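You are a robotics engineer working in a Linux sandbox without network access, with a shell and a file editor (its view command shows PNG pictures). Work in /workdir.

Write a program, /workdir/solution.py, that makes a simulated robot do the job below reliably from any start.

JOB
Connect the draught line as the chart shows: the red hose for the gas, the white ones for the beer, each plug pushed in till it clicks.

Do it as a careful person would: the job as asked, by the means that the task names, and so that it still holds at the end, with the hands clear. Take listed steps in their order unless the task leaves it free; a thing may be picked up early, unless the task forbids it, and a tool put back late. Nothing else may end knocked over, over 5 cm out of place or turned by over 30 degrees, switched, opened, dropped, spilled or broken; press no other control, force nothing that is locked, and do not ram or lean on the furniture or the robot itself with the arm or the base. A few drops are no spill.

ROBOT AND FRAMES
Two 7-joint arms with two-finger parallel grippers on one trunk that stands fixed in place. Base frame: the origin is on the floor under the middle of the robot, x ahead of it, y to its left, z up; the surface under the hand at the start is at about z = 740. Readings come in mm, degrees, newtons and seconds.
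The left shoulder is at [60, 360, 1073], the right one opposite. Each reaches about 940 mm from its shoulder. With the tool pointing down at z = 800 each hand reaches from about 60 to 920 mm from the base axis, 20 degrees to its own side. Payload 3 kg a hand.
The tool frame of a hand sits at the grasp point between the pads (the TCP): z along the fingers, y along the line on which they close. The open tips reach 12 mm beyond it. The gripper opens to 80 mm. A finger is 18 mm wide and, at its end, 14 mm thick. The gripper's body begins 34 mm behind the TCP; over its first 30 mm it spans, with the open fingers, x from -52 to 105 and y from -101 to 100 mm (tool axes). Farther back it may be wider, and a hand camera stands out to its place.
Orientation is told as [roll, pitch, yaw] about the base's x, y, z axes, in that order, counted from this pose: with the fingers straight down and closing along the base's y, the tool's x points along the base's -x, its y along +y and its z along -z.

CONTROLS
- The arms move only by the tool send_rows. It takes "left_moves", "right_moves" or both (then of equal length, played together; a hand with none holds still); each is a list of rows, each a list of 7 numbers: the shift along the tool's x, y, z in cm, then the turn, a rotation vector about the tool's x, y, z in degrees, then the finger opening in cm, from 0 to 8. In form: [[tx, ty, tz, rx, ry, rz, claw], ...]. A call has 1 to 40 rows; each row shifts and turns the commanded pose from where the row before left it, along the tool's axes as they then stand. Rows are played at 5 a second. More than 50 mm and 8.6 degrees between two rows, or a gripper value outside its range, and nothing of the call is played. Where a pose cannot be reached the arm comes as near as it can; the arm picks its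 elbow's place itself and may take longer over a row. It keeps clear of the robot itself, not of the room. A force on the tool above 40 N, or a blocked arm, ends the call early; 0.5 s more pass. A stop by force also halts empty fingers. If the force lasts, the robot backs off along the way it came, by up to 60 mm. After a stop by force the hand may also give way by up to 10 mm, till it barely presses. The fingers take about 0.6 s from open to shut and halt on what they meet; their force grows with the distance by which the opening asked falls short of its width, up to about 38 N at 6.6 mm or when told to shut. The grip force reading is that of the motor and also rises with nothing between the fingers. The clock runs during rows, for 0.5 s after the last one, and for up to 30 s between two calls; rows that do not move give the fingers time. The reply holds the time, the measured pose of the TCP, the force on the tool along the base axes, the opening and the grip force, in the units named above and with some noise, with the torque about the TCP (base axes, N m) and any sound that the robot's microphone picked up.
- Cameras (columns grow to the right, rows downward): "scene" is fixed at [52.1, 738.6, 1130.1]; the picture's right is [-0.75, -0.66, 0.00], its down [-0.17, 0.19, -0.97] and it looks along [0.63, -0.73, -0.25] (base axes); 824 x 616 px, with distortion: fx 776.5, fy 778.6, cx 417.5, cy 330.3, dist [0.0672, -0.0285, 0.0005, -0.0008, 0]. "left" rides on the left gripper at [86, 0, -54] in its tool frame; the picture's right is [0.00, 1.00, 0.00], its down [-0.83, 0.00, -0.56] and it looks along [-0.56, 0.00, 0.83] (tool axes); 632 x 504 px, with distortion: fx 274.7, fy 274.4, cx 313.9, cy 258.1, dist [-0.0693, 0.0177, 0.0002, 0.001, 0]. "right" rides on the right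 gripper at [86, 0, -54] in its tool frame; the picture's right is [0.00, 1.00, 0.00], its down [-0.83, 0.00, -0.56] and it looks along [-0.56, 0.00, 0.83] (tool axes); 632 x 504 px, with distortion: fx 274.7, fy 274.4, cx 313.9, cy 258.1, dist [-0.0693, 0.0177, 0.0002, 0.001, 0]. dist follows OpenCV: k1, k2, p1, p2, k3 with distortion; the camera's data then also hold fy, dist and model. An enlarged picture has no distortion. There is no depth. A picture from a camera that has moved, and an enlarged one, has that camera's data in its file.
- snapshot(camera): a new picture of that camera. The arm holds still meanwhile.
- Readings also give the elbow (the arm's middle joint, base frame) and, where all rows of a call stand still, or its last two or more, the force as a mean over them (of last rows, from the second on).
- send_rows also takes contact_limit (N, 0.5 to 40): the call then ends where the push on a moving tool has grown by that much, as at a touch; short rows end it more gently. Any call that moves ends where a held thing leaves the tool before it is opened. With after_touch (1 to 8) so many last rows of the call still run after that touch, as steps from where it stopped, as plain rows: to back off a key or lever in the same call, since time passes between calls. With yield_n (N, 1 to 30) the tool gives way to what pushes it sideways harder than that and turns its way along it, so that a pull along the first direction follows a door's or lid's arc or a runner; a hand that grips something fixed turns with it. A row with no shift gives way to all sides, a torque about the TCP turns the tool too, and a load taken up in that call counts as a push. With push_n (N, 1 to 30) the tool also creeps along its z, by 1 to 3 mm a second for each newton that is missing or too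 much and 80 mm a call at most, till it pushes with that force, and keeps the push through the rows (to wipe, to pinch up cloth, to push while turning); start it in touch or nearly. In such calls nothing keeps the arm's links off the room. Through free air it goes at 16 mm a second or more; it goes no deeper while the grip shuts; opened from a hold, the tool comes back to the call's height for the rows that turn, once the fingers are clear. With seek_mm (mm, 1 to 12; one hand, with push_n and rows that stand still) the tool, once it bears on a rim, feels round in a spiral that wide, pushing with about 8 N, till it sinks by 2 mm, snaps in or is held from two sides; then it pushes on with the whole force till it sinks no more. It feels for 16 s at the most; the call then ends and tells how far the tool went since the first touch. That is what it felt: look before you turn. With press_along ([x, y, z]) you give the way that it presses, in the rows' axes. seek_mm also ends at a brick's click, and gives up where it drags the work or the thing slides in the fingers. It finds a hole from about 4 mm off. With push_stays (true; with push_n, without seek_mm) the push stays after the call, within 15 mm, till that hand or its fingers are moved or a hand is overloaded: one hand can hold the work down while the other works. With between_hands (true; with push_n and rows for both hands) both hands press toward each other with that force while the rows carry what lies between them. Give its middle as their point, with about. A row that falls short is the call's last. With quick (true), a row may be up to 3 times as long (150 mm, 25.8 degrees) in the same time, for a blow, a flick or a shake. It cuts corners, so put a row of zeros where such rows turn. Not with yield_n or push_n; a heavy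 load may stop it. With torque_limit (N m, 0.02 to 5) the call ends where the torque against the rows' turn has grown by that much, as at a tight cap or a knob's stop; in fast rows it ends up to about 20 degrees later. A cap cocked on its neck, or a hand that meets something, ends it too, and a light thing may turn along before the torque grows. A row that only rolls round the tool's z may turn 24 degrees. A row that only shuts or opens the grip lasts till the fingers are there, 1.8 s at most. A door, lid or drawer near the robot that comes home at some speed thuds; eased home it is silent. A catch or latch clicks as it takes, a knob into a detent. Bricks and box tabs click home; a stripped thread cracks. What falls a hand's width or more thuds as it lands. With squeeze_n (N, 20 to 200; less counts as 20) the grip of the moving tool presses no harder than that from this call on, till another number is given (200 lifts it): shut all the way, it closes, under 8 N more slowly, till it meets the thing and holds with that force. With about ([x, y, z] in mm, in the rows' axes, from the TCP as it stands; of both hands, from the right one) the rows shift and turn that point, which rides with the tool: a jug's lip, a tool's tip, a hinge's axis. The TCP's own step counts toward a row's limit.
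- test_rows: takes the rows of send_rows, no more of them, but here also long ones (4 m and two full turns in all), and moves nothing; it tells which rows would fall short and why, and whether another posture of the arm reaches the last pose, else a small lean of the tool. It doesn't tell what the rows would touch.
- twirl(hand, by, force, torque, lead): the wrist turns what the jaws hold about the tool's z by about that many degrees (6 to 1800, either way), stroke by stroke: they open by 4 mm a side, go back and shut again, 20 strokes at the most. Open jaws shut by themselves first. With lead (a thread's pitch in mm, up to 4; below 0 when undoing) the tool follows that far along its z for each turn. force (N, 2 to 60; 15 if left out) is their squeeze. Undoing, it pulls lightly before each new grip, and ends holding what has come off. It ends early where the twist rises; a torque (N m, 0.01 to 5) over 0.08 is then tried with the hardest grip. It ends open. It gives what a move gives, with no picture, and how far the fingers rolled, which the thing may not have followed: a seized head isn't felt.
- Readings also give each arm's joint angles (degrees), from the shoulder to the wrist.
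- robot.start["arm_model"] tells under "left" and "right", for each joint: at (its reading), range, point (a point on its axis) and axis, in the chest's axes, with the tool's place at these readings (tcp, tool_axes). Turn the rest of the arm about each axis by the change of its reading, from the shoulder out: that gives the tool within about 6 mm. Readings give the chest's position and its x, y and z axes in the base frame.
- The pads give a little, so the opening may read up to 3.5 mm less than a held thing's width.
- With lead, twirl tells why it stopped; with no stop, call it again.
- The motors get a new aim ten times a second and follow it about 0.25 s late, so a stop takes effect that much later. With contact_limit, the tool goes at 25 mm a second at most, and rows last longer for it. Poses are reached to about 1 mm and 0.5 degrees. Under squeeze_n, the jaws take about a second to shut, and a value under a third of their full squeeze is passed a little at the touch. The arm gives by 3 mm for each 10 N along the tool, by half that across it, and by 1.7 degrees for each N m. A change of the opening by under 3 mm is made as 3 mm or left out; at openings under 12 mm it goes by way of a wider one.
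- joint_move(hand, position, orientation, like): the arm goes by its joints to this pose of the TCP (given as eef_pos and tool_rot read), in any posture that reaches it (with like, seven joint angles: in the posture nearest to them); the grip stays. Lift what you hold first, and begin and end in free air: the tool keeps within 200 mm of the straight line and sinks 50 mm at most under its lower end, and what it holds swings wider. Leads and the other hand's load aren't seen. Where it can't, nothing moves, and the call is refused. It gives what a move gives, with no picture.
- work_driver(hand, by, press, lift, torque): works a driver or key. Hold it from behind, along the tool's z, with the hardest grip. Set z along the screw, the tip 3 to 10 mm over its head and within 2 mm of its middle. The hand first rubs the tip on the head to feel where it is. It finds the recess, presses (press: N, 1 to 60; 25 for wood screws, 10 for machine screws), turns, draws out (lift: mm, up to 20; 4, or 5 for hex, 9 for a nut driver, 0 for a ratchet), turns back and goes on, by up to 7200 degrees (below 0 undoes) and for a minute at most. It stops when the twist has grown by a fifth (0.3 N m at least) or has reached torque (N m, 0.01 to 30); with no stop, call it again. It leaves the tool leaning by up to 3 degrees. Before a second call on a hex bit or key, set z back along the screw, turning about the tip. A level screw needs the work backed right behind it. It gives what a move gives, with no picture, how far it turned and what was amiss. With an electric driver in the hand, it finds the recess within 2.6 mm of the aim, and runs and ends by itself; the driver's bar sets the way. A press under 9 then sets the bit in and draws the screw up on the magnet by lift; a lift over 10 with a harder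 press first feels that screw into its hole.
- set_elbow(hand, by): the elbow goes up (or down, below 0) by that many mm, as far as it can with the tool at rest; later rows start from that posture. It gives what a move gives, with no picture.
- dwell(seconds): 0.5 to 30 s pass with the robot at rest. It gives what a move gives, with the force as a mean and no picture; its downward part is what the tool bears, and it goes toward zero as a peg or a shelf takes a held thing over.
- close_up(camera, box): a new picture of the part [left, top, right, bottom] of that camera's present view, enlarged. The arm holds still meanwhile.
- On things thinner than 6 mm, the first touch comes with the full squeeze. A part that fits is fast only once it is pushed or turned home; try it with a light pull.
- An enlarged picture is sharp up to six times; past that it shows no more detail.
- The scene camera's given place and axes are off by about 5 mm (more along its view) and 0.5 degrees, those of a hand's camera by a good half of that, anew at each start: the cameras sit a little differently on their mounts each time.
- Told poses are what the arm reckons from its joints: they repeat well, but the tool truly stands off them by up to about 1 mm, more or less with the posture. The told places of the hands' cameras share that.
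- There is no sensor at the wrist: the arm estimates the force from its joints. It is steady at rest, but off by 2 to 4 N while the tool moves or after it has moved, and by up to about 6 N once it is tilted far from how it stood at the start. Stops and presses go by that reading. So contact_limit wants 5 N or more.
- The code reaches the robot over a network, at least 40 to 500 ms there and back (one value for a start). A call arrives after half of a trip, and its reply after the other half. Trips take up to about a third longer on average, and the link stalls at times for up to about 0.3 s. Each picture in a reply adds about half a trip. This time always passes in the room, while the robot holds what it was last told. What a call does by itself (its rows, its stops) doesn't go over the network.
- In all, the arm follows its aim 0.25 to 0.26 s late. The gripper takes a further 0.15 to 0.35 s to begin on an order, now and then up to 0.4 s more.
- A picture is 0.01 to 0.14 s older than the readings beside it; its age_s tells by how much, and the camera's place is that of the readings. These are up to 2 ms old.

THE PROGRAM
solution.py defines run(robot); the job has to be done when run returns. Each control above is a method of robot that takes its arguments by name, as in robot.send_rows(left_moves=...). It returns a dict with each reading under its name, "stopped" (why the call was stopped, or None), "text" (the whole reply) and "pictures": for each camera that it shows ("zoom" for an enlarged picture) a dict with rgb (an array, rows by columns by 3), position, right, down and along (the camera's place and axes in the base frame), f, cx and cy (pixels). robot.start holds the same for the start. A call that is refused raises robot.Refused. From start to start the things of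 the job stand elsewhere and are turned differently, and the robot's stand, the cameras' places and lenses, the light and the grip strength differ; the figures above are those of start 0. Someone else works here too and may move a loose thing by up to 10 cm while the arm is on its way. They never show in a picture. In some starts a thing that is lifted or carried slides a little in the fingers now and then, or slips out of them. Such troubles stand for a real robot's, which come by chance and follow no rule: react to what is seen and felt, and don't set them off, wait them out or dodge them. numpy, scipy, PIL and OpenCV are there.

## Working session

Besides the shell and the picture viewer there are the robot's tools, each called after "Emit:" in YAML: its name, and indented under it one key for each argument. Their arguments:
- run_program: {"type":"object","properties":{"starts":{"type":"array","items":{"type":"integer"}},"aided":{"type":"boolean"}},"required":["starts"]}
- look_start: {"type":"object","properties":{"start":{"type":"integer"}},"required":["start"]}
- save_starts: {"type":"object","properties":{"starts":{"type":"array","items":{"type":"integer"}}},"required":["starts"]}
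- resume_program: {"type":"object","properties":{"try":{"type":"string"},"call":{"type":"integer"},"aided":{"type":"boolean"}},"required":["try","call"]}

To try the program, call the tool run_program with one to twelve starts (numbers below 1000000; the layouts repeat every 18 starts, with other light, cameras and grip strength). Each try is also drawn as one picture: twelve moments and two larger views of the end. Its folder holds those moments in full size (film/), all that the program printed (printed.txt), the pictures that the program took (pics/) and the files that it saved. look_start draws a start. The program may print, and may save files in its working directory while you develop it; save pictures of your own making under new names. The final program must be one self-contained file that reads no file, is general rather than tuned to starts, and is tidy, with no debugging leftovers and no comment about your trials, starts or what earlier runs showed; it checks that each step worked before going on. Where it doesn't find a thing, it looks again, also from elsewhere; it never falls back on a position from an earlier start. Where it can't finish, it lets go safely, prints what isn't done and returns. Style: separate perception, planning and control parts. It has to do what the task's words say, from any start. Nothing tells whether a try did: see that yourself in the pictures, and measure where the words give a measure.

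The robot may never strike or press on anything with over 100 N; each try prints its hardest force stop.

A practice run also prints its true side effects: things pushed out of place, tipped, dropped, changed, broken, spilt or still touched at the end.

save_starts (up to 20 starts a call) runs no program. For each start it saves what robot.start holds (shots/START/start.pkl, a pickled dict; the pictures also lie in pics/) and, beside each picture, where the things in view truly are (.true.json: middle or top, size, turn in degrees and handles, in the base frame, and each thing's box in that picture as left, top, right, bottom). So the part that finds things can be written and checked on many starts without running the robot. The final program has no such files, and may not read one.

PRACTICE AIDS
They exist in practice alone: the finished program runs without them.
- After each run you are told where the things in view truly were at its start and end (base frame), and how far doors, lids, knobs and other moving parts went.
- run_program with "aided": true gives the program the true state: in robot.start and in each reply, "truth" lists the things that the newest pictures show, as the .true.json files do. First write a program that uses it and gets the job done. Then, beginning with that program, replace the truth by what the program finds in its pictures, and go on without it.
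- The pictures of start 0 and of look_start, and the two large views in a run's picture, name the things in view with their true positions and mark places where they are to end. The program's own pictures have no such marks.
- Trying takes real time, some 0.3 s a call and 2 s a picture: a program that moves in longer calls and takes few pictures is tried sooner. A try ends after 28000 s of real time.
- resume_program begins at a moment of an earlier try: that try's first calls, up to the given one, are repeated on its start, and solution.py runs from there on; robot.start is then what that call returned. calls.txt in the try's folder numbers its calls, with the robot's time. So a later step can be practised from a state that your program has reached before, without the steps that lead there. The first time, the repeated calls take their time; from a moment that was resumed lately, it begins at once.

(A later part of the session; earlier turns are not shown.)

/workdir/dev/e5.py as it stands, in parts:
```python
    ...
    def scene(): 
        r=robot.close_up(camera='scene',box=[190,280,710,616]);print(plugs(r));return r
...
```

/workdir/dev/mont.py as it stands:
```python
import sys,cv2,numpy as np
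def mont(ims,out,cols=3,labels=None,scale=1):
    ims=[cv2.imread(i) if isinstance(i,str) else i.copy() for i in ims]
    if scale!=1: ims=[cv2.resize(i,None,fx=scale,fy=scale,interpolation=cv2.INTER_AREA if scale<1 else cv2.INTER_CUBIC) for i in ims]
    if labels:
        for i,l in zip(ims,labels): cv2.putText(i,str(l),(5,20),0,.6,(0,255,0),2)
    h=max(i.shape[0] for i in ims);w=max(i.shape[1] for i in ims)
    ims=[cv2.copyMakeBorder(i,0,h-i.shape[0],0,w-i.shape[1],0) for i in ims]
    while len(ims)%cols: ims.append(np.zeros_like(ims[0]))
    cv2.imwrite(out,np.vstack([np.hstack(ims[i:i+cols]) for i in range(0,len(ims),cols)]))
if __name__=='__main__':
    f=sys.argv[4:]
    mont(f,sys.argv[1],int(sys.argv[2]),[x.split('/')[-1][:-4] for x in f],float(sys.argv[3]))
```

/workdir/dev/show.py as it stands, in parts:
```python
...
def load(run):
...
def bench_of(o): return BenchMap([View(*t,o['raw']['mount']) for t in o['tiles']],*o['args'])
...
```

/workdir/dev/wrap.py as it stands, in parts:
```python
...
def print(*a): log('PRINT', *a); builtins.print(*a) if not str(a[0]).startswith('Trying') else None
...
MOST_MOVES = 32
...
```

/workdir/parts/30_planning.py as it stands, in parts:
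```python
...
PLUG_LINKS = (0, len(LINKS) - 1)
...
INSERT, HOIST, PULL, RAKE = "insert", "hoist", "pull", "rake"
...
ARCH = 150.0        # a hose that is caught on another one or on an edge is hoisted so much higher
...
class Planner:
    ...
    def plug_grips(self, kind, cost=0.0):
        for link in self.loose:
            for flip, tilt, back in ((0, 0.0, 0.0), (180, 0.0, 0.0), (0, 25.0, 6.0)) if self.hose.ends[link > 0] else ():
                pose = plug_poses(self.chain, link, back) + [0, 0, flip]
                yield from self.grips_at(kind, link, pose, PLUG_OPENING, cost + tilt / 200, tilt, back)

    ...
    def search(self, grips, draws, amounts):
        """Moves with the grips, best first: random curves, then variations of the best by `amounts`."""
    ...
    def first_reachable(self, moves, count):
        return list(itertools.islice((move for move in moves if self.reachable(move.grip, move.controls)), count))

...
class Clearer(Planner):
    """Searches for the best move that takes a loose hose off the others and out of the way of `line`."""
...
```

View /workdir/view/m.png

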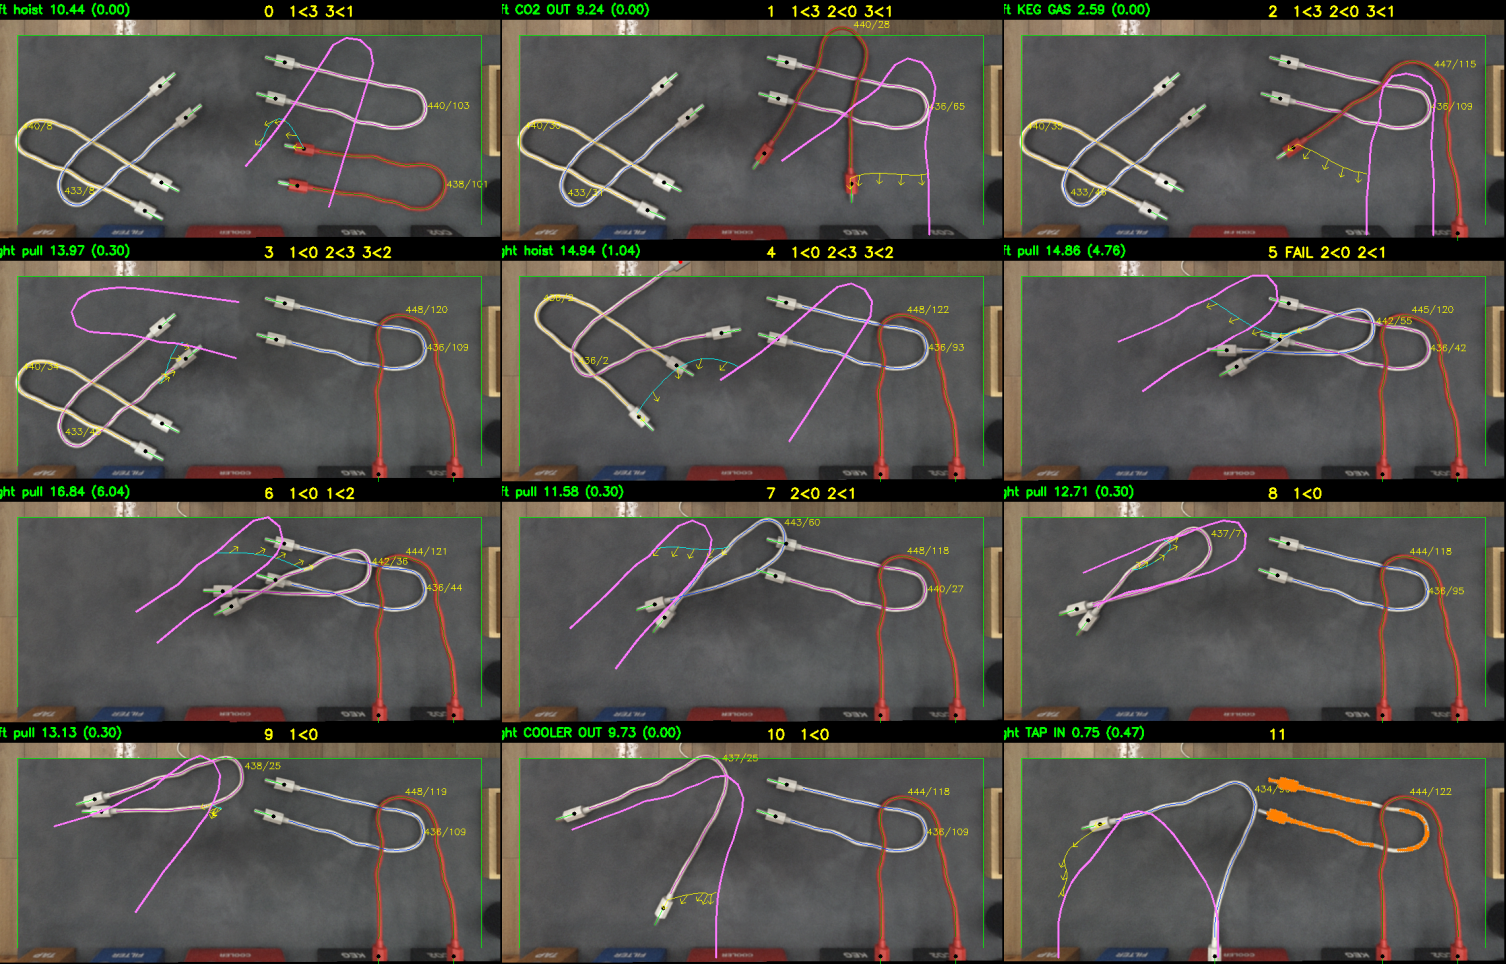

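```bash
cd /workdir; export OMP_NUM_THREADS=1; cat dev/show.py dev/ex.py dev/plan.py; python3 dev/ex.py 027_start64:3 | cut -c1-220; ls runs | tr '\n' ' '
```

```text
exec(open('/workdir/dev/lib.py').read())
def load(run):
    D=pickle.load(open(run+'/rec.pkl','rb'));out=[]
    for r in D['rec']:
        if r[0]=='bench': out.append(dict(tiles=r[1],args=r[2],move=None))
        if r[0]=='scene':
            s=r[1];o=out[-1];o['raw']=s
            o['scene']=Scene(s['sockets'],s['area'],[Hose(c,tuple(e and End(**e) for e in E),p,ce) for c,E,p,ce in s['hoses']],s['taken'],s.get('strays',np.zeros((0,3))))
            for h,b in zip(o['scene'].hoses,s.get('beneath',())): h.beneath=Counter(o['scene'].hoses[i] for i in b)
        if r[0]=='move' and 'kind' in r[1]['grip']:
            m=r[1];o=out[-1];o['move']=Move(o['scene'].hoses[m['hose']],Grip(**m['grip']),m['controls'],m['cost'],m['outcome']);o['ok']=m['ok']
    return D['start'],[o for o in out if 'scene' in o]
def bench_of(o): return BenchMap([View(*t,o['raw']['mount']) for t in o['tiles']],*o['args'])
if __name__=='__main__':
    st,O=load(sys.argv[1]);ims=[]
    a,z=(int(sys.argv[2]),int(sys.argv[3])) if len(sys.argv)>2 else (0,99)
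    for k,o in list(enumerate(O))[a:z]:
        b=bench_of(o);s=o['scene'];im=draw(b,s.hoses,[e for h in s.hoses for e in h.ends if e],s.area)
        im=im.copy()
        if o['move']:
            im[:60]=0;draw_move(b,im,o['move']);im[40:70]=im[5:35]
        cv2.putText(im,'%d %s'%(k,'' if o.get('ok',True) else 'FAILED'),(640,62),0,.7,(0,255,255),2)
        ims.append(im[40:])
    n=len(ims);mont(ims,'view/m.png',2 if n<=6 else 3,scale=1 if n<=6 else .8)
exec(open('/workdir/dev/plan.py').read())
for a in sys.argv[1:]: explain(a)
# re-perceive and re-plan recorded scenes:  plan.py run:k run:k ...
__name__='x';exec(open('/workdir/dev/show.py').read())
def perceive(o,prev=None):
    b=bench_of(o);s=o['scene'];seated=[seated_end(p,s.sockets[p]) for p in s.taken];H=[]
    for colour in("red","white"):
        ends=[e for e in seated if COLOUR_OF[e.port]==colour]+find_plugs(b,colour,seated)
        H+=trace_hoses(b,colour,ends,s.area,prev.hoses if prev else [])
    note_crossings(b,H);return b,Scene(s.sockets,s.area,H,s.taken,find_strays(b,H,s.area))
def replan(a,seed=0):
    run,k=a.split(':');k=int(k);st,O=load('runs/'+run);arms={s:Arm(st,s) for s in('left','right')}
    b,sc=perceive(O[k],O[k-1]['scene'] if k else None);t=time.time()
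    m=choose_move(sc,arms,[],Counter(),np.random.default_rng(seed))
    print(a,'beneath',[[sc.hoses.index(u) for u in h.beneath.elements()] for h in sc.hoses],'strays',len(sc.strays),m and (m.grip.kind,sc.hoses.index(m.hose),m.grip.tilt,m.grip.opening,round(m.cost,1)),'%.0fs'%(time.time()-t))
    im=draw(b,sc.hoses,[e for h in sc.hoses for e in h.ends if e],sc.area)
    for u in b.pixel(sc.strays).astype(int).tolist() if len(sc.strays) else (): cv2.circle(im,u,2,(0,128,255),-1)
    if m: im[:60]=0;draw_move(b,im,m);im[40:70]=im[5:35]
    cv2.putText(im,a,(560,62),0,.6,(0,255,255),2);return im[40:]
if sys.argv[0].endswith('plan.py'):
    ims=[replan(a) for a in sys.argv[1:]];n=len(ims);mont(ims,'view/m.png',2 if n<=4 else 3,scale=1 if n<=4 else .7)
def breakdown(P,m):
    g=m.grip;G=[g];pl,ax,yw=path_poses([g],m.controls[None])
    ch,c=P.hoisted(G,m.controls[None,3],1.0) if g.kind==HOIST else P.dragged(G,pl,yw,1.0)
    d=dict(grip=g.cost,hand=P.hand_cost(G,pl,ax,yw)[0],hose=c[0],peril=P.peril(ch)[0],outlook=np.ravel(P.outlook(G,ch))[0])
    if g.kind!=INSERT and type(P) is Planner: d['sequel']=P.sequel_cost(m)
    return '%s %s L%s %.1f: '%(g.kind,g.port or '',g.link,m.cost)+' '.join('%s %.1f'%kv for kv in d.items())
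def explain(a):
    run,k=a.split(':');k=int(k);st,O=load('runs/'+run);arms={s:Arm(st,s) for s in('left','right')}
    b,sc=perceive(O[k],O[k-1]['scene'] if k else None);print(a)
    for h,line,delay in open_tasks(sc):
        f=[float('%.1f'%fencing(sc,line,chain_of(o))) for o in sc.hoses if o is not h and not o.ports]
        print(' hose',sc.hoses.index(h),line,delay,'fence',f)
        if sum(f)+delay>16: continue
        P=Planner(sc,h,line,arms,[],np.random.default_rng(0))
        for m in P.insertions()+P.shifts()[::3]: print('    ',breakdown(P,m))
027_start64:3
 hose 1 ('COOLER OUT', 'TAP IN') 6.0 fence [16.4, 27.9]
 hose 1 ('FILTER OUT', 'COOLER IN') 9.5 fence [9.0, 22.8]
 hose 1 ('KEG BEER', 'FILTER IN') 13.0 fence [1.7, 7.1]
 hose 2 ('COOLER OUT', 'TAP IN') 6.0 fence [0.0, 27.9]
 hose 2 ('FILTER OUT', 'COOLER IN') 9.5 fence [0.0, 22.8]
 hose 2 ('KEG BEER', 'FILTER IN') 13.0 fence [0.1, 7.1]
 hose 3 ('COOLER OUT', 'TAP IN') 6.0 fence [0.0, 16.4]
 hose 3 ('FILTER OUT', 'COOLER IN') 9.5 fence [0.0, 9.0]
 hose 3 ('KEG BEER', 'FILTER IN') 13.0 fence [0.1, 1.7]
     pull  L7 5.8: grip 0.3 hand 0.1 hose 3.1 peril 0.0 outlook 2.3 sequel 5.5
002_start0 003_start0 004_start0 005_start0 006_start0 007_start1 007_start2 007_start3 008_start10 008_start11 008_start14 008_start17 008_start6 008_start7 009_start0 010_start0 010_start11 010_start6 010_start7 011_start0 011_start11 011_start6 011_start7 012_start6 013_start6 014_start6 015_start6 016_start6 017_start0 018_start21 018_start24 018_start25 018_start29 019_start21 020_start37 020_start38 020_start39 020_start40 020_start41 020_start45 021_start46 021_start48 021_start49 021_start50 021_start51 021_start59 022_start46 023_start46 024_start48 025_start48 026_start48 027_start54 027_start60 027_start61 027_start62 027_start64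 027_start71 
```

```bash
cd /workdir; sed -n 330,587p parts/20_perception.py
```

```text
    `goals` are (pixel, angle) at which it may end. Returns {goal index: [(cost, pixels)]};
    the index None stands for running off the mat.
    """
    step = 4.0
    turns = np.radians(np.arange(-21, 22, 3.5))
    place, angle, cost = start[None], np.array([angle]), np.zeros(1)
    history, arrivals = [], {}
    for n in range(1, int(1.2 * HOSE_LENGTH / step)):
        parent = np.repeat(np.arange(len(place)), len(turns))
        turn = np.tile(turns, len(place))
        angle = angle[parent] + turn
        ahead = np.c_[np.cos(angle), np.sin(angle)]
        across = ahead[:, ::-1] * [-1, 1]
        place = place[parent] + step * ahead
        far_left, left, middle, right, far_right = (sample(shown, place + k * across) for k in (-5, -1.8, 0, 1.8, 5))
        cost = (cost[parent] + 3.0 * (1 - (left + middle + right) / 3) ** 2
                + 0.15 * np.minimum(far_left, far_right) + (4.0 if n > 2 else 1.0) * turn ** 2)
        order = np.argsort(cost)
        order = order[cost[order] < min(cost[order[0]] + 14, 45)]
        if not len(order):
            break
        cell = np.round(np.c_[place[order] / 1.3, angle[order] / 0.12]).astype(int) @ [1 << 24, 1 << 12, 1]
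        order = order[np.sort(np.unique(cell, return_index=True)[1])]
        region = np.round(place[order] / 8).astype(int) @ [1 << 12, 1]
        by_region = np.argsort(region, kind="stable")
        rank = np.arange(len(order)) - np.searchsorted(region[by_region], region[by_region])
        order = order[np.sort(by_region[rank < 20])][:400]
        place, angle, cost = place[order], angle[order], cost[order]
        history.append((place, parent[order]))
        for k, (goal, goal_angle) in enumerate(goals):
            total = cost + ((place - goal) ** 2).sum(axis=1) / 8 + 8 * (1 - np.cos(angle - goal_angle))
            i = total.argmin()
            if total[i] - cost[i] < 6:
                arrivals.setdefault(k, []).append((total[i], n, i))
        off = np.flatnonzero(outside(place))
        if len(off):
            arrivals.setdefault(None, []).append((cost[off[0]], n, off[0]))

    def path(n, i):
        pixels = []
        for places, parents in history[n - 1::-1]:
            pixels.append(places[i])
            i = parents[i]
        return np.array(pixels + [start])[::-1]
    return {k: [(c, path(n, i)) for c, n, i in found] for k, found in arrivals.items()}


def lift_trace(bench, pixels, first, last):
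    """The trace in space: a loose hose lies on the bench, and a stiff one slopes down from a socket."""
    s = arc_lengths(pixels)
    z = np.full(len(s), BENCH_Z + HOSE_RADIUS)
    for end, distance in ((first, s), (last, s[-1] - s)):
        if end:
            reach = DROOP if end.port else 50.0
            rise = end.centre[2] - BENCH_Z - HOSE_RADIUS
            z = np.maximum(z, BENCH_Z + HOSE_RADIUS + rise * np.cos(np.pi / 2 * ramp(distance, 0, reach)) ** 2)
    return bench.point(pixels, z)


def pairings(free, links):
    """Every way of choosing links among the ends `free` that uses no end twice."""
    if not free:
        yield ()
        return
    first, rest = free[0], free[1:]
    yield from pairings(rest, links)
    for other in (None,) + rest:
        if (first, other) in links:
            for more in pairings(tuple(k for k in rest if k != other), links):
                yield ((first, other),) + more


def trace_hoses(bench, colour, ends, area, known):
    """Join the ends into hoses that are smooth, of the right length and cover what is seen.

    `known` are the hoses of the last look: plugs that have not moved likely keep their mates.
    """
    front, right, _ = area
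    shown = bench.evidence(colour)
    goals = []
    for end in ends:
        tail, centre = bench.pixel([end.tail, end.centre])
        goals.append((tail, np.arctan2(*(centre - tail)[::-1])))

    def outside(uv):
        return (uv[:, 0] < right - bench.origin[1] - 2) | (uv[:, 1] < front - bench.origin[0] - 2)

    def unmoved(end):
        return next((k for k, hose in enumerate(known) for old in hose.ends if old and hose.colour == colour
                     and np.linalg.norm(old.centre - end.centre) < 6 and abs(wrap(old.yaw - end.yaw)) < 20), None)

    links = {}
    for i, (tail, angle) in enumerate(goals):
        for j, found in follow(shown, tail, angle + np.pi, goals, outside).items():
            if j == i:
                continue
            key = (i, j) if j is None or i < j else (j, i)
            for cost, pixels in found:
                points = lift_trace(bench, pixels, ends[i], None if j is None else ends[j])
                excess = arc_lengths(points)[-1] - HOSE_LENGTH
                if j is None:
                    cost += 14 + max(excess, 0) / 4 - 0.02 * len(pixels)
                else:
                    cost += min((excess / 9) ** 2, abs(excess) / 3, 12 if outside(pixels).sum() > 5 else np.inf)
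                    if ends[i].port and ends[j].port:
                        cost += -4 if MATE_OF[ends[i].port] == ends[j].port else 8
                    elif unmoved(ends[i]) is not None and unmoved(ends[j]) is not None:
                        former = [known[unmoved(ends[k])] for k in (i, j)]
                        trust = 2 + 0.5 * min(16, *(hose.certainty for hose in former))
                        cost += -trust if former[0] is former[1] else trust
                if cost < links.get(key, (np.inf,))[0]:
                    links[key] = (cost, pixels, points if key[0] == i else points[::-1])

    marks = np.argwhere(ndimage.binary_erosion(bench.maps[colour] > 0.6)[::2, ::2])[:, ::-1] * 2.0
    for end in ends:
        axis = bench.pixel(end.centre + np.outer(np.arange(-20, 31, 5), heading(end.yaw)))
        marks = marks[cKDTree(axis).query(marks)[0] > 11]
    covers = {key: cKDTree(link[1]).query(marks)[0] < 4.5 for key, link in links.items()}

    def total(choice):
        used = {k for key in choice for k in key}
        times = np.sum([covers[key] for key in choice], axis=0)
        return (sum(links[key][0] for key in choice) - 0.12 * (times > 0).sum() + 0.03 * (times > 1).sum()
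                + sum(25 * (1 - end.doubt) for k, end in enumerate(ends) if k not in used))

    count = sum(row[0] == colour for row in CHART)
    ranked = sorted(((total(c), c) for c in pairings(tuple(range(len(ends))), links)
                     if sum(1 if j is not None else 0.5 for _, j in c) <= count), key=lambda r: r[0])
    lowest, best = ranked[0]
    return [Hose(colour, (ends[i], None if j is None else ends[j]), links[i, j][2],
                 next(cost for cost, c in ranked if (i, j) not in c) - lowest) for i, j in best]


def centre_line(bench, hose):
    """Pixels along the middle of a hose and its plugs, 1 mm apart."""
    first, last = ([end.centre + PLUG_HALF * heading(end.yaw)] if end else [] for end in hose.ends)
    pixels = bench.pixel([*first, *hose.points, *last])
    return along_curve(pixels, np.arange(0, arc_lengths(pixels)[-1], 1.0))


def roughness(bench, pixels):
    """How much the colour changes along a line; where hoses cross, the upper one is the smoother."""
    across = np.gradient(pixels, axis=0)[:, ::-1] * [1, -1]
    shades = [np.mean([sample(bench.image[..., c], pixels + k * across) for k in (-1, 0, 1)], axis=0) for c in range(3)]
    return np.abs(np.diff(np.log(np.add(shades, 0.1)))).sum()


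def note_crossings(bench, hoses):
    """Find out what lies on top wherever a hose crosses another one or itself."""
    lines = {hose: centre_line(bench, hose) for hose in hoses}
    for first, second in itertools.combinations_with_replacement(hoses, 2):
        ours, theirs = lines[first], lines[second]
        if first is second:
            ours, theirs = ours[:len(ours) // 2 - 15], ours[len(ours) // 2 + 15:]
        if min(len(ours), len(theirs)) < 2:
            continue
        gaps = cKDTree(theirs).query(ours)[0]
        for (stretch,) in ndimage.find_objects(ndimage.label(gaps < 7)[0]):
            crossing = theirs[cKDTree(ours[stretch]).query(theirs)[0] < 7]
            if gaps[stretch].min() > 2 or min(len(ours[stretch]), len(crossing)) < 2:
                continue
            first_on_top = roughness(bench, ours[stretch]) < roughness(bench, crossing)
            if first is not second:
                lower, upper = (second, first) if first_on_top else (first, second)
                lower.beneath[upper] += 1
            elif first.ends[int(first_on_top)]:
                first.ends[int(first_on_top)].pinned = True


def find_strays(bench, hoses, area):
    """Points of hose or plug on the bench that belong to no trace."""
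    seen = ndimage.binary_erosion(np.maximum(*bench.maps.values()) > 0.6)
    pixels = np.argwhere(seen[::3, ::3])[:, ::-1] * 3.0
    for hose in hoses:
        pixels = pixels[cKDTree(centre_line(bench, hose)).query(pixels)[0] > 18]
    points = bench.point(pixels, BENCH_Z + HOSE_RADIUS)
    front, right, left = area
    return points[(points[:, 0] > front + 5) & (points[:, 0] < bench.face_x - 20)
                  & (points[:, 1] > right + 5) & (points[:, 1] < left - 8)]


# --- From close by ---

def close_map(view, colour):
    """How white or how red each pixel of a close view is, on a scale on which shade is a mere offset."""
    image = np.log(cv2.GaussianBlur(view.rgb, (0, 0), 1.0).astype(np.float32) + 6)
    return image[..., 0] - image[..., 1:].max(axis=2) if colour == "red" else image.min(axis=2)


def stands_out(image, inside, outside):
    """How clearly (0 to 1) the pixels `inside` stand out from those `outside`."""
    return np.tanh(np.maximum(sample(image, inside) - sample(image, outside), 0) / 0.22)


def find_stretch(view, colour, place, yaw):
    """How far to the left of `place` a stretch of hose with that yaw runs, and how clearly (0 to 1)."""
    image, shifts = close_map(view, colour), np.arange(-14, 14.1, 1.0)
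    points = place + np.outer(np.linspace(-9, 9, 7), heading(yaw)) + shifts[:, None, None] * heading(yaw + 90)
    scores = np.min([stands_out(image, view.project(points + side * 1.5), view.project(points + side * 8))
                     for side in (heading(yaw + 90), heading(yaw - 90))], axis=0).mean(axis=1)
    best = np.argmax(ndimage.uniform_filter1d(scores, 3) - np.abs(shifts) / 100)
    return shifts[best], scores[best]


def plug_outline(view, centre, yaw, pitch, roll):
    """Points on the outline of a lying plug's body in a view, and steps of 1 mm outward from them.

    The rear end is left out: it is in its own shade.
    """
    corner = np.radians(roll + 22.5 + 45.0 * np.arange(8))[:, None]
    ahead, left, up = Rotation.from_euler("ZY", [yaw, -pitch], degrees=True).as_matrix().T
    rim = PLUG_RADIUS / np.cos(np.pi / 8) * (np.cos(corner) * left + np.sin(corner) * up)
    corners = view.project(centre + np.r_[rim + PLUG_HALF * ahead, rim - PLUG_HALF * ahead])
    first = cv2.convexHull(np.float32(corners), returnPoints=False)[:, 0]
    second = np.roll(first, -1)
    lit = (first < 8) | (second < 8)
    start, edge = corners[first[lit]], corners[second[lit]] - corners[first[lit]]
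    length = np.linalg.norm(edge, axis=1)
    at = np.linspace(0, length.sum(), 90, endpoint=False)
    k = np.searchsorted(np.cumsum(length), at, side="right")
    direction = edge[k] / length[k, None]
    points = start[k] + (at - np.cumsum(length)[k] + length[k])[:, None] * direction
    return points, direction[:, ::-1] * [1, -1] * view.focal[0] / ((centre - view.position) @ view.axes[2])


def fit_plug(views, colour, guess, search):
    """Fit a plug's outline to close views, from a guess that is within `search` mm.

    Returns the plug and the weakest contrast (0 to 1) along its outline in a view.
    """
    maps = [close_map(view, colour) for view in views]
    in_space = len(views) > 1
    frame = np.array([heading(guess.yaw), heading(guess.yaw + 90), Z * in_space])

    def contrasts(p, widths):
        out = []
        for view, image in zip(views, maps):
            points, outward = plug_outline(view, guess.centre + p[:3] @ frame, guess.yaw + p[3], *p[4:] * in_space)
            steps = np.multiply.outer(widths, outward)
            out.append(stands_out(image, points - steps, points + steps).mean())
        return np.array(out)

    def cost(p, widths):
        return 0.0002 * p[2] ** 2 + 0.00003 * p[4] ** 2 - contrasts(p, widths).mean()

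    def refined(p):
        for widths, size in (((1.0, 2.0, 3.0), 2.0), ((0.4, 0.9), 0.6)):
            simplex = np.r_[[p], p + size * np.diag([1, 1, 0.5, 3, 2, 4])]
            fit = optimize.minimize(cost, p, args=(widths,), method="Nelder-Mead",
                                    options=dict(initial_simplex=simplex, xatol=0.1, fatol=1e-4))
            p = fit.x
        return fit

    offsets = np.arange(-search, search + 0.1, 2.0)
    rough = min((np.r_[u, v, np.zeros(4)] for u in offsets for v in offsets), key=lambda p: cost(p, (1.5, 3.0)))
    p = min((refined(np.r_[rough[:5], roll]) for roll in ((0, 15, 30) if in_space else (0,))), key=lambda fit: fit.fun).x
    return End(guess.centre + p[:3] @ frame, guess.yaw + p[3], pitch=p[4]), contrasts(p, (1.0, 2.0)).min()
```

```bash
cd /workdir; export OMP_NUM_THREADS=1; cat > /tmp/z.py <<'E'
__name__='x';exec(open('/workdir/dev/show.py').read())
st,O=load('runs/027_start64');ims=[]
for k in (0,4):
    b=bench_of(O[k]);im=np.uint8(np.clip(b.image*(255 if b.image.max()<5 else 1)*0.8,0,255))
    ims.append(cv2.resize(im[60:425,30:400],None,fx=2,fy=2,interpolation=cv2.INTER_CUBIC))
cv2.imwrite('view/m.png',np.hstack(ims)[...,::-1])
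E
python3 /tmp/z.py; cat dev/lib.py | head -60; ls runs/027_start64/film; grep -n "" runs/027_start64/calls.txt | sed -n 1,45p | cut -c1-100
```

```text
import glob,pickle,sys,time,json,os
sys.path.insert(0,'/workdir/dev')
for _f in sorted(glob.glob('/workdir/parts/*.py')): exec(compile(open(_f).read(),_f,'exec'))
from mont import mont
np.set_printoptions(precision=1,suppress=True,linewidth=200)
SH={0:(0,0),1:(-50,-50),2:(0,50),3:(50,50),4:(0,-50),5:(100,100),6:(-50,50),7:(50,100),8:(50,-50),9:(100,0),10:(100,50),11:(100,-50),12:(50,50),13:(100,-50),14:(100,100),15:(100,50),16:(100,0),17:(-50,0)}
def draw(b,hoses,ends=(),area=None):
    im=np.clip(b.image[:,:,::-1]*85,0,255).astype(np.uint8).copy()
    cols=[(0,160,0),(255,60,0),(200,0,200),(0,200,255),(255,255,0),(0,100,255),(100,100,255)]
    for h,c in zip(hoses,cols):
        cv2.polylines(im,[np.int32(b.pixel(h.points).round())],False,c,1)
        u=b.pixel(h.points[len(h.points)//2]).astype(int)
        cv2.putText(im,'%d/%d'%(arc_lengths(h.points)[-1],h.certainty),(int(u[0])+4,int(u[1])-4),0,.45,(0,255,255))
    for e in ends:
        a,t=b.pixel([e.centre,e.centre+PLUG_TIP*heading(e.yaw)]).round().astype(int).tolist()
        cv2.line(im,a,t,(0,255,0),1);cv2.circle(im,a,3,(0,0,0) if e.doubt<.3 else (0,0,255),-1)
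    if area:
        f,r,l=area;p=b.pixel([[b.face_x,r,745],[f,r,745],[f,l,745],[b.face_x,l,745]]);cv2.polylines(im,[np.int32(p)],False,(0,255,0))
    return im
def draw_move(b,im,m):
    px=lambda P:np.int32(b.pixel(np.c_[P[:,:2],np.full(len(P),745.)]).round())
    g=m.grip;pl,ax,yw=path_of(g,m.controls,STEPS)
    cv2.polylines(im,[px(np.r_[[g.start[:2]],pl[:,:2]])],False,(0,255,255) if g.port else (255,255,0),1)
    for p,y in list(zip(pl,yw))[3::7]+[(np.r_[g.start[:2],0],g.start[2])]:
        q=px(np.array([p,p+16*heading(y)]));cv2.arrowedLine(im,q[0].tolist(),q[1].tolist(),(0,255,255),1,tipLength=.4)
    cv2.polylines(im,[px(m.outcome)],False,(255,120,255),2)
    cv2.putText(im,'%s %s %.2f (%.2f)'%(g.side,g.port or g.kind,m.cost,g.cost),(10,25),0,.6,(0,255,0),2)
    return im
00_0s.png
01_40s.png
02_66s.png
03_117s.png
04_156s.png
05_232s.png
06_332s.png
07_477s.png
08_595s.png
09_824s.png
10_964s.png
11_1103s.png
1:1 2.0 s joint_move
2:2 3.8 s joint_move
3:3 4.1 s snapshot
4:4 6.6 s joint_move
5:5 6.9 s snapshot
6:6 8.9 s joint_move
7:7 9.2 s snapshot
8:8 10.8 s joint_move
9:9 11.2 s snapshot
10:10 14.2 s joint_move
11:11 14.5 s snapshot
12:12 16.3 s joint_move
13:13 16.6 s snapshot
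14:14 19.1 s joint_move
15:15 19.5 s snapshot
16:16 20.6 s send_rows
17:17 24.0 s joint_move
18:18 26.9 s joint_move
19:19 27.2 s snapshot
20:20 29.4 s joint_move
21:21 29.7 s snapshot
22:22 31.4 s joint_move
23:23 31.7 s snapshot
24:24 34.9 s joint_move
25:25 35.2 s snapshot
26:26 37.1 s joint_move
27:27 37.5 s snapshot
28:28 40.1 s joint_move
29:29 40.7 s snapshot
30:30 45.5 s send_rows
31:31 47.4 s joint_move
32:32 47.7 s close_up
33:33 48.3 s close_up
34:34 55.4 s joint_move
35:35 56.8 s send_rows
36:36 57.2 s close_up
37:37 59.2 s send_rows
38:38 59.5 s close_up
39:39 60.5 s test_rows
40:40 61.5 s send_rows
41:41 64.3 s send_rows
42:42 66.0 s send_rows
43:43 80.2 s send_rows
44:44 88.2 s send_rows
45:45 90.8 s send_rows
```

View /workdir/view/m.png

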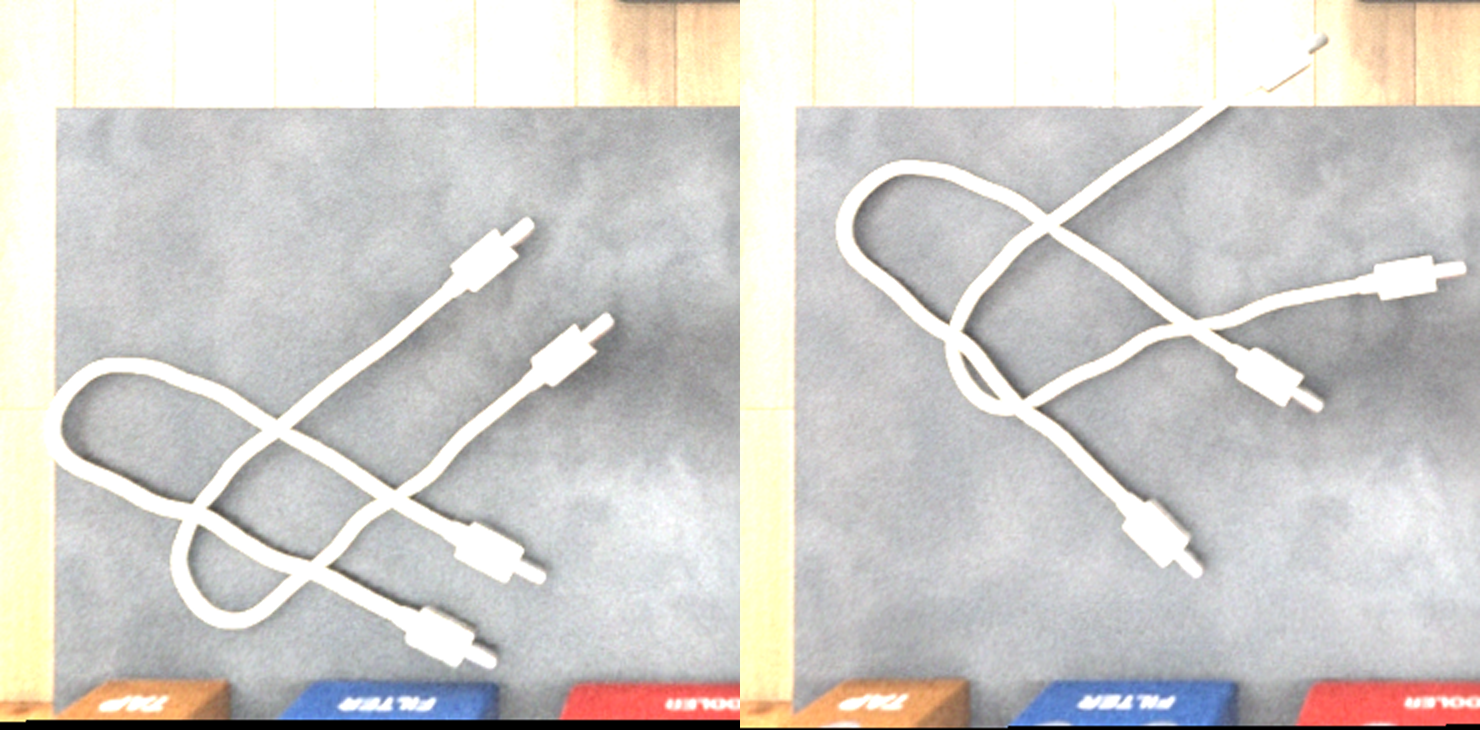

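```bash
cd /workdir; ls dev; cat dev/build.sh; cat dev/e11.py | head -50; cat dev/ed.py
```

```text
base.py
build.sh
cal.py
cam.py
e1.py
e10.py
e11.py
e2.py
e3.py
e4.py
e5.py
e6.py
e7.py
e8.py
e9.py
ed.py
ex.py
ins.py
kin.py
land.py
lib.py
mont.py
plan.py
plugviews.pkl
show.py
show2.py
sim.py
stereo.py
t1.py
t10.py
t11.py
t12.py
t13.py
t14.py
t15.py
t16.py
t17.py
t18.py
t19.py
t2.py
t20.py
t21.py
t22.py
t23.py
t24.py
t25.py
t26.py
t27.py
t3.py
t4.py
t5.py
t6.py
t7.py
t8.py
t9.py
wrap.py
cd /workdir; cat parts/*.py > solution.py; for f in "$@"; do cat dev/$f.py >> solution.py; done; python3 -c "import ast;ast.parse(open('solution.py').read())"

ERR = [(-9, 0), (-22, 0), (0, 0), (0, 0), (-10, 0), (8, 0), (-25, 0), (0, 0), (0, 0), (-11, 0), (0, 0), (0, 6), (0, 0), (-8, 0)] + [(0, 0)] * 30
_pp = propped_pose
def propped_pose(scene, plug, place, axes, tilt):
    (place, axes), th = _pp(scene, plug, place, axes, tilt)
    dp, db = ERR.pop(0); log('PRINT inject', dp, db, 'fit pitch %.1f dz %.1f' % (plug.pitch, plug.centre[2] - 748.3), truth(plug.centre))
    turn = Rotation.from_rotvec(-dp * heading(plug.yaw + 90), degrees=True).as_matrix()
    return (place + (1.0 if dp > 0 else 0.6) * Z + db * heading(plug.yaw), turn @ axes), th
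R = []
def truth(p):
    T = [t for s in ('left', 'right', 'scene') for t in R[0].snapshot(camera=s).get('truth', []) if t['name'] == 'hose plug']
    T = sorted(T, key=lambda t: np.linalg.norm(np.array(t['centre']) - p))
    return {k: v for k, v in T[0].items() if k in ('centre', 'tilt')} if T else None
_seek = Hand.seek
def seek(self):
    log('PRINT held', truth(self.position)); r = _seek(self); log('PRINT after', truth(self.position)); return r
Hand.seek = seek
_press = Hand.press
def press(self, rows, *a, **k):
    _press(self, rows, *a, **k)
    if rows: log('PRINT lined', truth(self.position))
Hand.press = press
_run2 = run
def run(robot):
    R.append(robot); _run2(robot)
MOST_MOVES = 20
def sub(f,a,b,n=1):
    f={'H':'parts/00_head.py','Q':'parts/20_perception.py','P':'parts/30_planning.py','C':'parts/40_control.py','J':'parts/50_job.py'}.get(f,f)
    s=open(f).read();assert s.count(a)>=1,(f,a);assert n==0 or s.count(a)==n,(s.count(a),a);open(f,'w').write(s.replace(a,b))
```

```bash
cd /workdir; cat > dev/e12.py <<'E'

_cm = choose_move
N = [0]
def choose_move(scene, arms, failed, spent, random):
    N[0] += 1
    if N[0] > 1: return None
    H = sorted([h for h in scene.hoses if any(h in o.beneath for o in h.beneath)], key=lambda h: sum(h.beneath.values()))
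    h = H[V[0] // 2]
    link = sorted(PLUG_LINKS, key=lambda l: h.ends[l > 0].centre[0])[V[0] % 2]
    P = Clearer(scene, h, ('COOLER OUT', 'TAP IN'), arms, failed, random); P.line = ('COOLER OUT', 'TAP IN')
    grips = [replace(g, arch=ARCH, cost=min(g.cost, 5)) for g in P.plug_grips(HOIST, 0) if g.link == link]
    M = P.first_reachable(P.search(grips, 720, (0.4, 0.25, 0.15)), 1)
    print('variant', V[0], 'beneath', sum(h.beneath.values()), h.ends[link > 0].centre, [round(g.cost, 1) for g in grips], M and M[0].cost)
    return M[0] if M else None
V = [0]; MOST_MOVES = 2
_run2 = run
def run(robot):
    V[0] = int(robot.start['pictures']['scene']['f'] * 10) % 4; _run2(robot)
E
sh dev/build.sh wrap e12
```

```text
(no output)
```

Emit:
run_program:
  starts: [900010,900028,900046,900064,900082,900100]
  aided: true

```text
start 900010: the program ran to its end; ended at 111 s after 55 calls; force stops 0; side effects: none; picture: runs/028_start900010/film.png
truly, at the start (base frame, mm): red hose middle [722.0, 279.0, 744.0]; hose plug middle [672.0, 154.0, 748.0], turned -6.0 degrees; hose plug middle [728.0, 145.0, 748.0], turned -6.0 degrees; white hose middle [600.0, 247.0, 744.0]; hose plug middle [542.0, 125.0, 748.0], turned -10.0 degrees; hose plug middle [596.0, 112.0, 748.0], turned -9.0 degrees; white hose middle [685.0, -181.0, 747.0]; hose plug middle [724.0, -52.0, 749.0], turned -40.0 degrees; hose plug middle [766.0, -77.0, 749.0], turned -53.0 degrees; white hose middle [684.0, -136.0, 746.0]; hose plug middle [576.0, -55.0, 749.0], turned -49.0 degrees; hose plug middle [623.0, -16.0, 748.0], turned 49.0 degrees; notched divider middle [615.0, 445.0, 780.0], turned 0.0 degrees; stubby bottle middle [747.0, 457.0, 824.0], turned -15.0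 degrees; thumb nut middle [562.0, 530.0, 747.0], turned -90.0 degrees; locking peg middle [617.0, 546.0, 749.0], turned -90.0 degrees
truly, at the end (base frame, mm): red hose middle [722.0, 279.0, 744.0]; hose plug middle [672.0, 154.0, 748.0], turned -6.0 degrees; hose plug middle [728.0, 145.0, 748.0], turned -6.0 degrees; white hose middle [600.0, 247.0, 744.0]; hose plug middle [542.0, 125.0, 748.0], turned -10.0 degrees; hose plug middle [596.0, 112.0, 748.0], turned -9.0 degrees; white hose middle [667.0, -179.0, 744.0]; hose plug middle [653.0, -37.0, 748.0], turned -4.0 degrees; hose plug middle [766.0, -75.0, 748.0], turned -27.0 degrees; white hose middle [544.0, -91.0, 744.0]; hose plug middle [540.0, 52.0, 748.0], turned -20.0 degrees; hose plug middle [646.0, 8.0, 748.0], turned -21.0 degrees; thumb nut middle [562.0, 530.0, 747.0], turned -90.0 degrees; notched divider middle [615.0, 445.0, 780.0], turned 0.0 degrees
variant 2 beneath 3 [578.1 -59.2 748.3] [np.float64(0.6), np.float64(0.0), np.float64(0.0), np.float64(0.1), np.float64(0.7), np.float64(0.1)] 2.939630165643985
Not done: CO2 OUT to KEG GAS
Not done: KEG BEER to FILTER IN
Not done: FILTER OUT to COOLER IN
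Not done: COOLER OUT to TAP IN
h cpu 9

start 900028: the program ran to its end; ended at 77 s after 49 calls; force stops 0; side effects: none; picture: runs/028_start900028/film.png
truly, at the start (base frame, mm): red hose middle [722.0, 279.0, 744.0]; hose plug middle [672.0, 154.0, 748.0], turned -6.0 degrees; hose plug middle [728.0, 145.0, 748.0], turned -6.0 degrees; white hose middle [600.0, 247.0, 744.0]; hose plug middle [542.0, 125.0, 748.0], turned -10.0 degrees; hose plug middle [596.0, 112.0, 748.0], turned -9.0 degrees; white hose middle [685.0, -181.0, 747.0]; hose plug middle [724.0, -52.0, 749.0], turned -40.0 degrees; hose plug middle [766.0, -77.0, 749.0], turned -53.0 degrees; white hose middle [684.0, -136.0, 746.0]; hose plug middle [576.0, -55.0, 749.0], turned -49.0 degrees; hose plug middle [623.0, -16.0, 748.0], turned 49.0 degrees; notched divider middle [615.0, 445.0, 780.0], turned 0.0 degrees; stubby bottle middle [747.0, 457.0, 824.0], turned -15.0 degrees; thumb nut middle [562.0, 530.0, 747.0], turned -90.0 degrees; locking peg middle [617.0, 546.0, 749.0], turned -90.0 degrees
truly, at the end (base frame, mm): red hose middle [722.0, 279.0, 744.0]; hose plug middle [672.0, 154.0, 748.0], turned -6.0 degrees; hose plug middle [728.0, 145.0, 748.0], turned -6.0 degrees; white hose middle [600.0, 247.0, 744.0]; hose plug middle [542.0, 125.0, 748.0], turned -10.0 degrees; hose plug middle [596.0, 112.0, 748.0], turned -9.0 degrees; white hose middle [685.0, -181.0, 747.0]; hose plug middle [724.0, -52.0, 749.0], turned -40.0 degrees; hose plug middle [766.0, -77.0, 749.0], turned -53.0 degrees; white hose middle [684.0, -136.0, 746.0]; hose plug middle [576.0, -55.0, 749.0], turned -49.0 degrees; hose plug middle [623.0, -16.0, 748.0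], turned 49.0 degrees; thumb nut middle [562.0, 530.0, 747.0], turned -90.0 degrees; notched divider middle [615.0, 445.0, 780.0], turned 0.0 degrees; thumb nut middle [562.0, 585.0, 747.0], turned -90.0 degrees
variant 0 beneath 1 [725.  -54.5 748.3] [5, 5, 5, 5, 5, 5] 8.79120587972202
Not done: CO2 OUT to KEG GAS
Not done: KEG BEER to FILTER IN
Not done: FILTER OUT to COOLER IN
Not done: COOLER OUT to TAP IN
h! cpu 8

start 900046: the program ran to its end; ended at 54 s after 37 calls; force stops 0; side effects: none; picture: runs/028_start900046/film.png
truly, at the start (base frame, mm): red hose middle [722.0, 279.0, 744.0]; hose plug middle [672.0, 154.0, 748.0], turned -6.0 degrees; hose plug middle [728.0, 145.0, 748.0], turned -6.0 degrees; white hose middle [600.0, 247.0, 744.0]; hose plug middle [542.0, 125.0, 748.0], turned -10.0 degrees; hose plug middle [596.0, 112.0, 748.0], turned -9.0 degrees; white hose middle [685.0, -181.0, 747.0]; hose plug middle [724.0, -52.0, 749.0], turned -40.0 degrees; hose plug middle [766.0, -77.0, 749.0], turned -53.0 degrees; white hose middle [684.0, -136.0, 746.0]; hose plug middle [576.0, -55.0, 749.0], turned -49.0 degrees; hose plug middle [623.0, -16.0, 748.0], turned 49.0 degrees; notched divider middle [615.0, 445.0, 780.0], turned 0.0 degrees; stubby bottle middle [747.0, 457.0, 824.0], turned -15.0 degrees; thumb nut middle [562.0, 530.0, 747.0], turned -90.0 degrees
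truly, at the end (base frame, mm): red hose middle [722.0, 279.0, 744.0]; hose plug middle [672.0, 154.0, 748.0], turned -6.0 degrees; hose plug middle [728.0, 145.0, 748.0], turned -6.0 degrees; white hose middle [600.0, 247.0, 744.0]; hose plug middle [542.0, 125.0, 748.0], turned -10.0 degrees; hose plug middle [596.0, 112.0, 748.0], turned -9.0 degrees; white hose middle [685.0, -181.0, 747.0]; hose plug middle [724.0, -52.0, 749.0], turned -40.0 degrees; hose plug middle [766.0, -77.0, 749.0], turned -53.0 degrees; white hose middle [684.0, -136.0, 746.0]; hose plug middle [576.0, -55.0, 749.0], turned -49.0 degrees; hose plug middle [623.0, -16.0, 748.0], turned 49.0 degrees; thumb nut middle [562.0, 530.0, 747.0], turned -90.0 degrees; notched divider middle [615.0, 445.0, 780.0], turned 0.0 degrees; thumb nut middle [562.0, 585.0, 747.0], turned -90.0 degrees
variant 1 beneath 1 [765.2 -80.5 748.3] [5, 5, 5, 5, 5, 5] []
Not done: CO2 OUT to KEG GAS
Not done: KEG BEER to FILTER IN
Not done: FILTER OUT to COOLER IN
Not done: COOLER OUT to TAP IN
 cpu 8

start 900064: the program ran to its end; ended at 102 s after 55 calls; force stops 0; side effects: none; picture: runs/028_start900064/film.png
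truly, at the start (base frame, mm): red hose middle [722.0, 279.0, 744.0]; hose plug middle [672.0, 154.0, 748.0], turned -6.0 degrees; hose plug middle [728.0, 145.0, 748.0], turned -6.0 degrees; white hose middle [600.0, 247.0, 744.0]; hose plug middle [542.0, 125.0, 748.0], turned -10.0 degrees; hose plug middle [596.0, 112.0, 748.0], turned -9.0 degrees; white hose middle [685.0, -181.0, 747.0]; hose plug middle [724.0, -52.0, 749.0], turned -40.0 degrees; hose plug middle [766.0, -77.0, 749.0], turned -53.0 degrees; white hose middle [684.0, -136.0, 746.0]; hose plug middle [576.0, -55.0, 749.0], turned -49.0 degrees; hose plug middle [623.0, -16.0, 748.0], turned 49.0 degrees; notched divider middle [615.0, 445.0, 780.0], turned 0.0 degrees; thumb nut middle [562.0, 530.0, 747.0], turned -90.0 degrees; locking peg middle [617.0, 546.0, 749.0], turned -90.0 degrees; stubby bottle middle [747.0, 457.0, 824.0], turned -15.0 degrees
truly, at the end (base frame, mm): red hose middle [722.0, 279.0, 744.0]; hose plug middle [672.0, 154.0, 748.0], turned -6.0 degrees; hose plug middle [728.0, 145.0, 748.0], turned -6.0 degrees; white hose middle [600.0, 247.0, 744.0]; hose plug middle [542.0, 125.0, 748.0], turned -10.0 degrees; hose plug middle [596.0, 112.0, 748.0], turned -9.0 degrees; white hose middle [648.0, -148.0, 745.0]; hose plug middle [767.0, -98.0, 750.0], turned -145.0 degrees; hose plug middle [759.0, -77.0, 749.0], turned -159.0 degrees; white hose middle [592.0, -51.0, 746.0]; hose plug middle [533.0, 85.0, 748.0], turned 13.0 degrees; hose plug middle [685.0, 64.0, 748.0], turned -24.0 degrees; thumb nut middle [562.0, 530.0, 747.0], turned -90.0 degrees; notched divider middle [615.0, 445.0, 780.0], turned 0.0 degrees; thumb nut middle [562.0, 585.0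, 747.0], turned -90.0 degrees
variant 3 beneath 3 [626.9 -19.  748.3] [np.float64(0.7), np.float64(0.0), np.float64(0.0), np.float64(0.1), np.float64(0.8), np.float64(0.1)] 2.375901945214587
Not done: CO2 OUT to KEG GAS
Not done: KEG BEER to FILTER IN
Not done: FILTER OUT to COOLER IN
Not done: COOLER OUT to TAP IN
h cpu 9

start 900082: the program ran to its end; ended at 97 s after 49 calls; force stops 0; side effects: none; picture: runs/028_start900082/film.png
truly, at the start (base frame, mm): red hose middle [722.0, 279.0, 744.0]; hose plug middle [672.0, 154.0, 748.0], turned -6.0 degrees; hose plug middle [728.0, 145.0, 748.0], turned -6.0 degrees; white hose middle [600.0, 247.0, 744.0]; hose plug middle [542.0, 125.0, 748.0], turned -10.0 degrees; hose plug middle [596.0, 112.0, 748.0], turned -9.0 degrees; white hose middle [685.0, -181.0, 747.0]; hose plug middle [724.0, -52.0, 749.0], turned -40.0 degrees; hose plug middle [766.0, -77.0, 749.0], turned -53.0 degrees; white hose middle [684.0, -136.0, 746.0]; hose plug middle [576.0, -55.0, 749.0], turned -49.0 degrees; hose plug middle [623.0, -16.0, 748.0], turned 49.0 degrees; notched divider middle [615.0, 445.0, 780.0], turned 0.0 degrees; stubby bottle middle [747.0, 457.0, 824.0], turned -15.0 degrees; thumb nut middle [562.0, 530.0, 747.0], turned -90.0 degrees; stubby bottle middle [747.0, 543.0, 824.0], turned -40.0 degrees
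truly, at the end (base frame, mm): red hose middle [722.0, 279.0, 744.0]; hose plug middle [672.0, 154.0, 748.0], turned -6.0 degrees; hose plug middle [728.0, 145.0, 748.0], turned -6.0 degrees; white hose middle [600.0, 247.0, 744.0]; hose plug middle [542.0, 125.0, 748.0], turned -10.0 degrees; hose plug middle [596.0, 112.0, 748.0], turned -9.0 degrees; white hose middle [685.0, -181.0, 747.0]; hose plug middle [724.0, -52.0, 749.0], turned -40.0 degrees; hose plug middle [766.0, -77.0, 749.0], turned -53.0 degrees; white hose middle [684.0, -136.0, 746.0]; hose plug middle [576.0, -55.0, 749.0], turned -49.0 degrees; hose plug middle [623.0, -16.0, 748.0], turned 49.0 degrees; thumb nut middle [562.0, 530.0, 747.0], turned -90.0 degrees; notched divider middle [615.0, 445.0, 780.0], turned 0.0 degrees
variant 0 beneath 1 [724.4 -56.7 748.3] [5, 5, 5, 5, 5, 5] 8.813935116734639
Not done: CO2 OUT to KEG GAS
Not done: KEG BEER to FILTER IN
Not done: FILTER OUT to COOLER IN
Not done: COOLER OUT to TAP IN
h! cpu 9

start 900100: the program ran to its end; ended at 107 s after 55 calls; force stops 0; side effects: none; picture: runs/028_start900100/film.png
truly, at the start (base frame, mm): red hose middle [722.0, 279.0, 744.0]; hose plug middle [672.0, 154.0, 748.0], turned -6.0 degrees; hose plug middle [728.0, 145.0, 748.0], turned -6.0 degrees; white hose middle [600.0, 247.0, 744.0]; hose plug middle [542.0, 125.0, 748.0], turned -10.0 degrees; hose plug middle [596.0, 112.0, 748.0], turned -9.0 degrees; white hose middle [685.0, -181.0, 747.0]; hose plug middle [724.0, -52.0, 749.0], turned -40.0 degrees; hose plug middle [766.0, -77.0, 749.0], turned -53.0 degrees; white hose middle [684.0, -136.0, 746.0]; hose plug middle [576.0, -55.0, 749.0], turned -49.0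 degrees; hose plug middle [623.0, -16.0, 748.0], turned 49.0 degrees; notched divider middle [615.0, 445.0, 780.0], turned 0.0 degrees; stubby bottle middle [747.0, 457.0, 824.0], turned -15.0 degrees; thumb nut middle [562.0, 530.0, 747.0], turned -90.0 degrees
truly, at the end (base frame, mm): red hose middle [722.0, 279.0, 744.0]; hose plug middle [672.0, 154.0, 748.0], turned -6.0 degrees; hose plug middle [728.0, 145.0, 748.0], turned -6.0 degrees; white hose middle [600.0, 247.0, 744.0]; hose plug middle [542.0, 125.0, 748.0], turned -10.0 degrees; hose plug middle [596.0, 112.0, 748.0], turned -9.0 degrees; white hose middle [670.0, -179.0, 744.0]; hose plug middle [653.0, -35.0, 748.0], turned -6.0 degrees; hose plug middle [768.0, -76.0, 748.0], turned -25.0 degrees; white hose middle [565.0, -83.0, 744.0]; hose plug middle [527.0, 53.0, 748.0], turned -4.0 degrees; hose plug middle [655.0, 33.0, 748.0], turned -22.0 degrees; notched divider middle [615.0, 445.0, 780.0], turned 0.0 degrees
variant 2 beneath 3 [581.  -58.6 748.3] [np.float64(0.6), np.float64(0.0), np.float64(0.0), np.float64(0.1), np.float64(0.7), np.float64(0.1)] 3.0586492709669244
Not done: CO2 OUT to KEG GAS
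Not done: KEG BEER to FILTER IN
Not done: FILTER OUT to COOLER IN
Not done: COOLER OUT to TAP IN
h cpu 8
```

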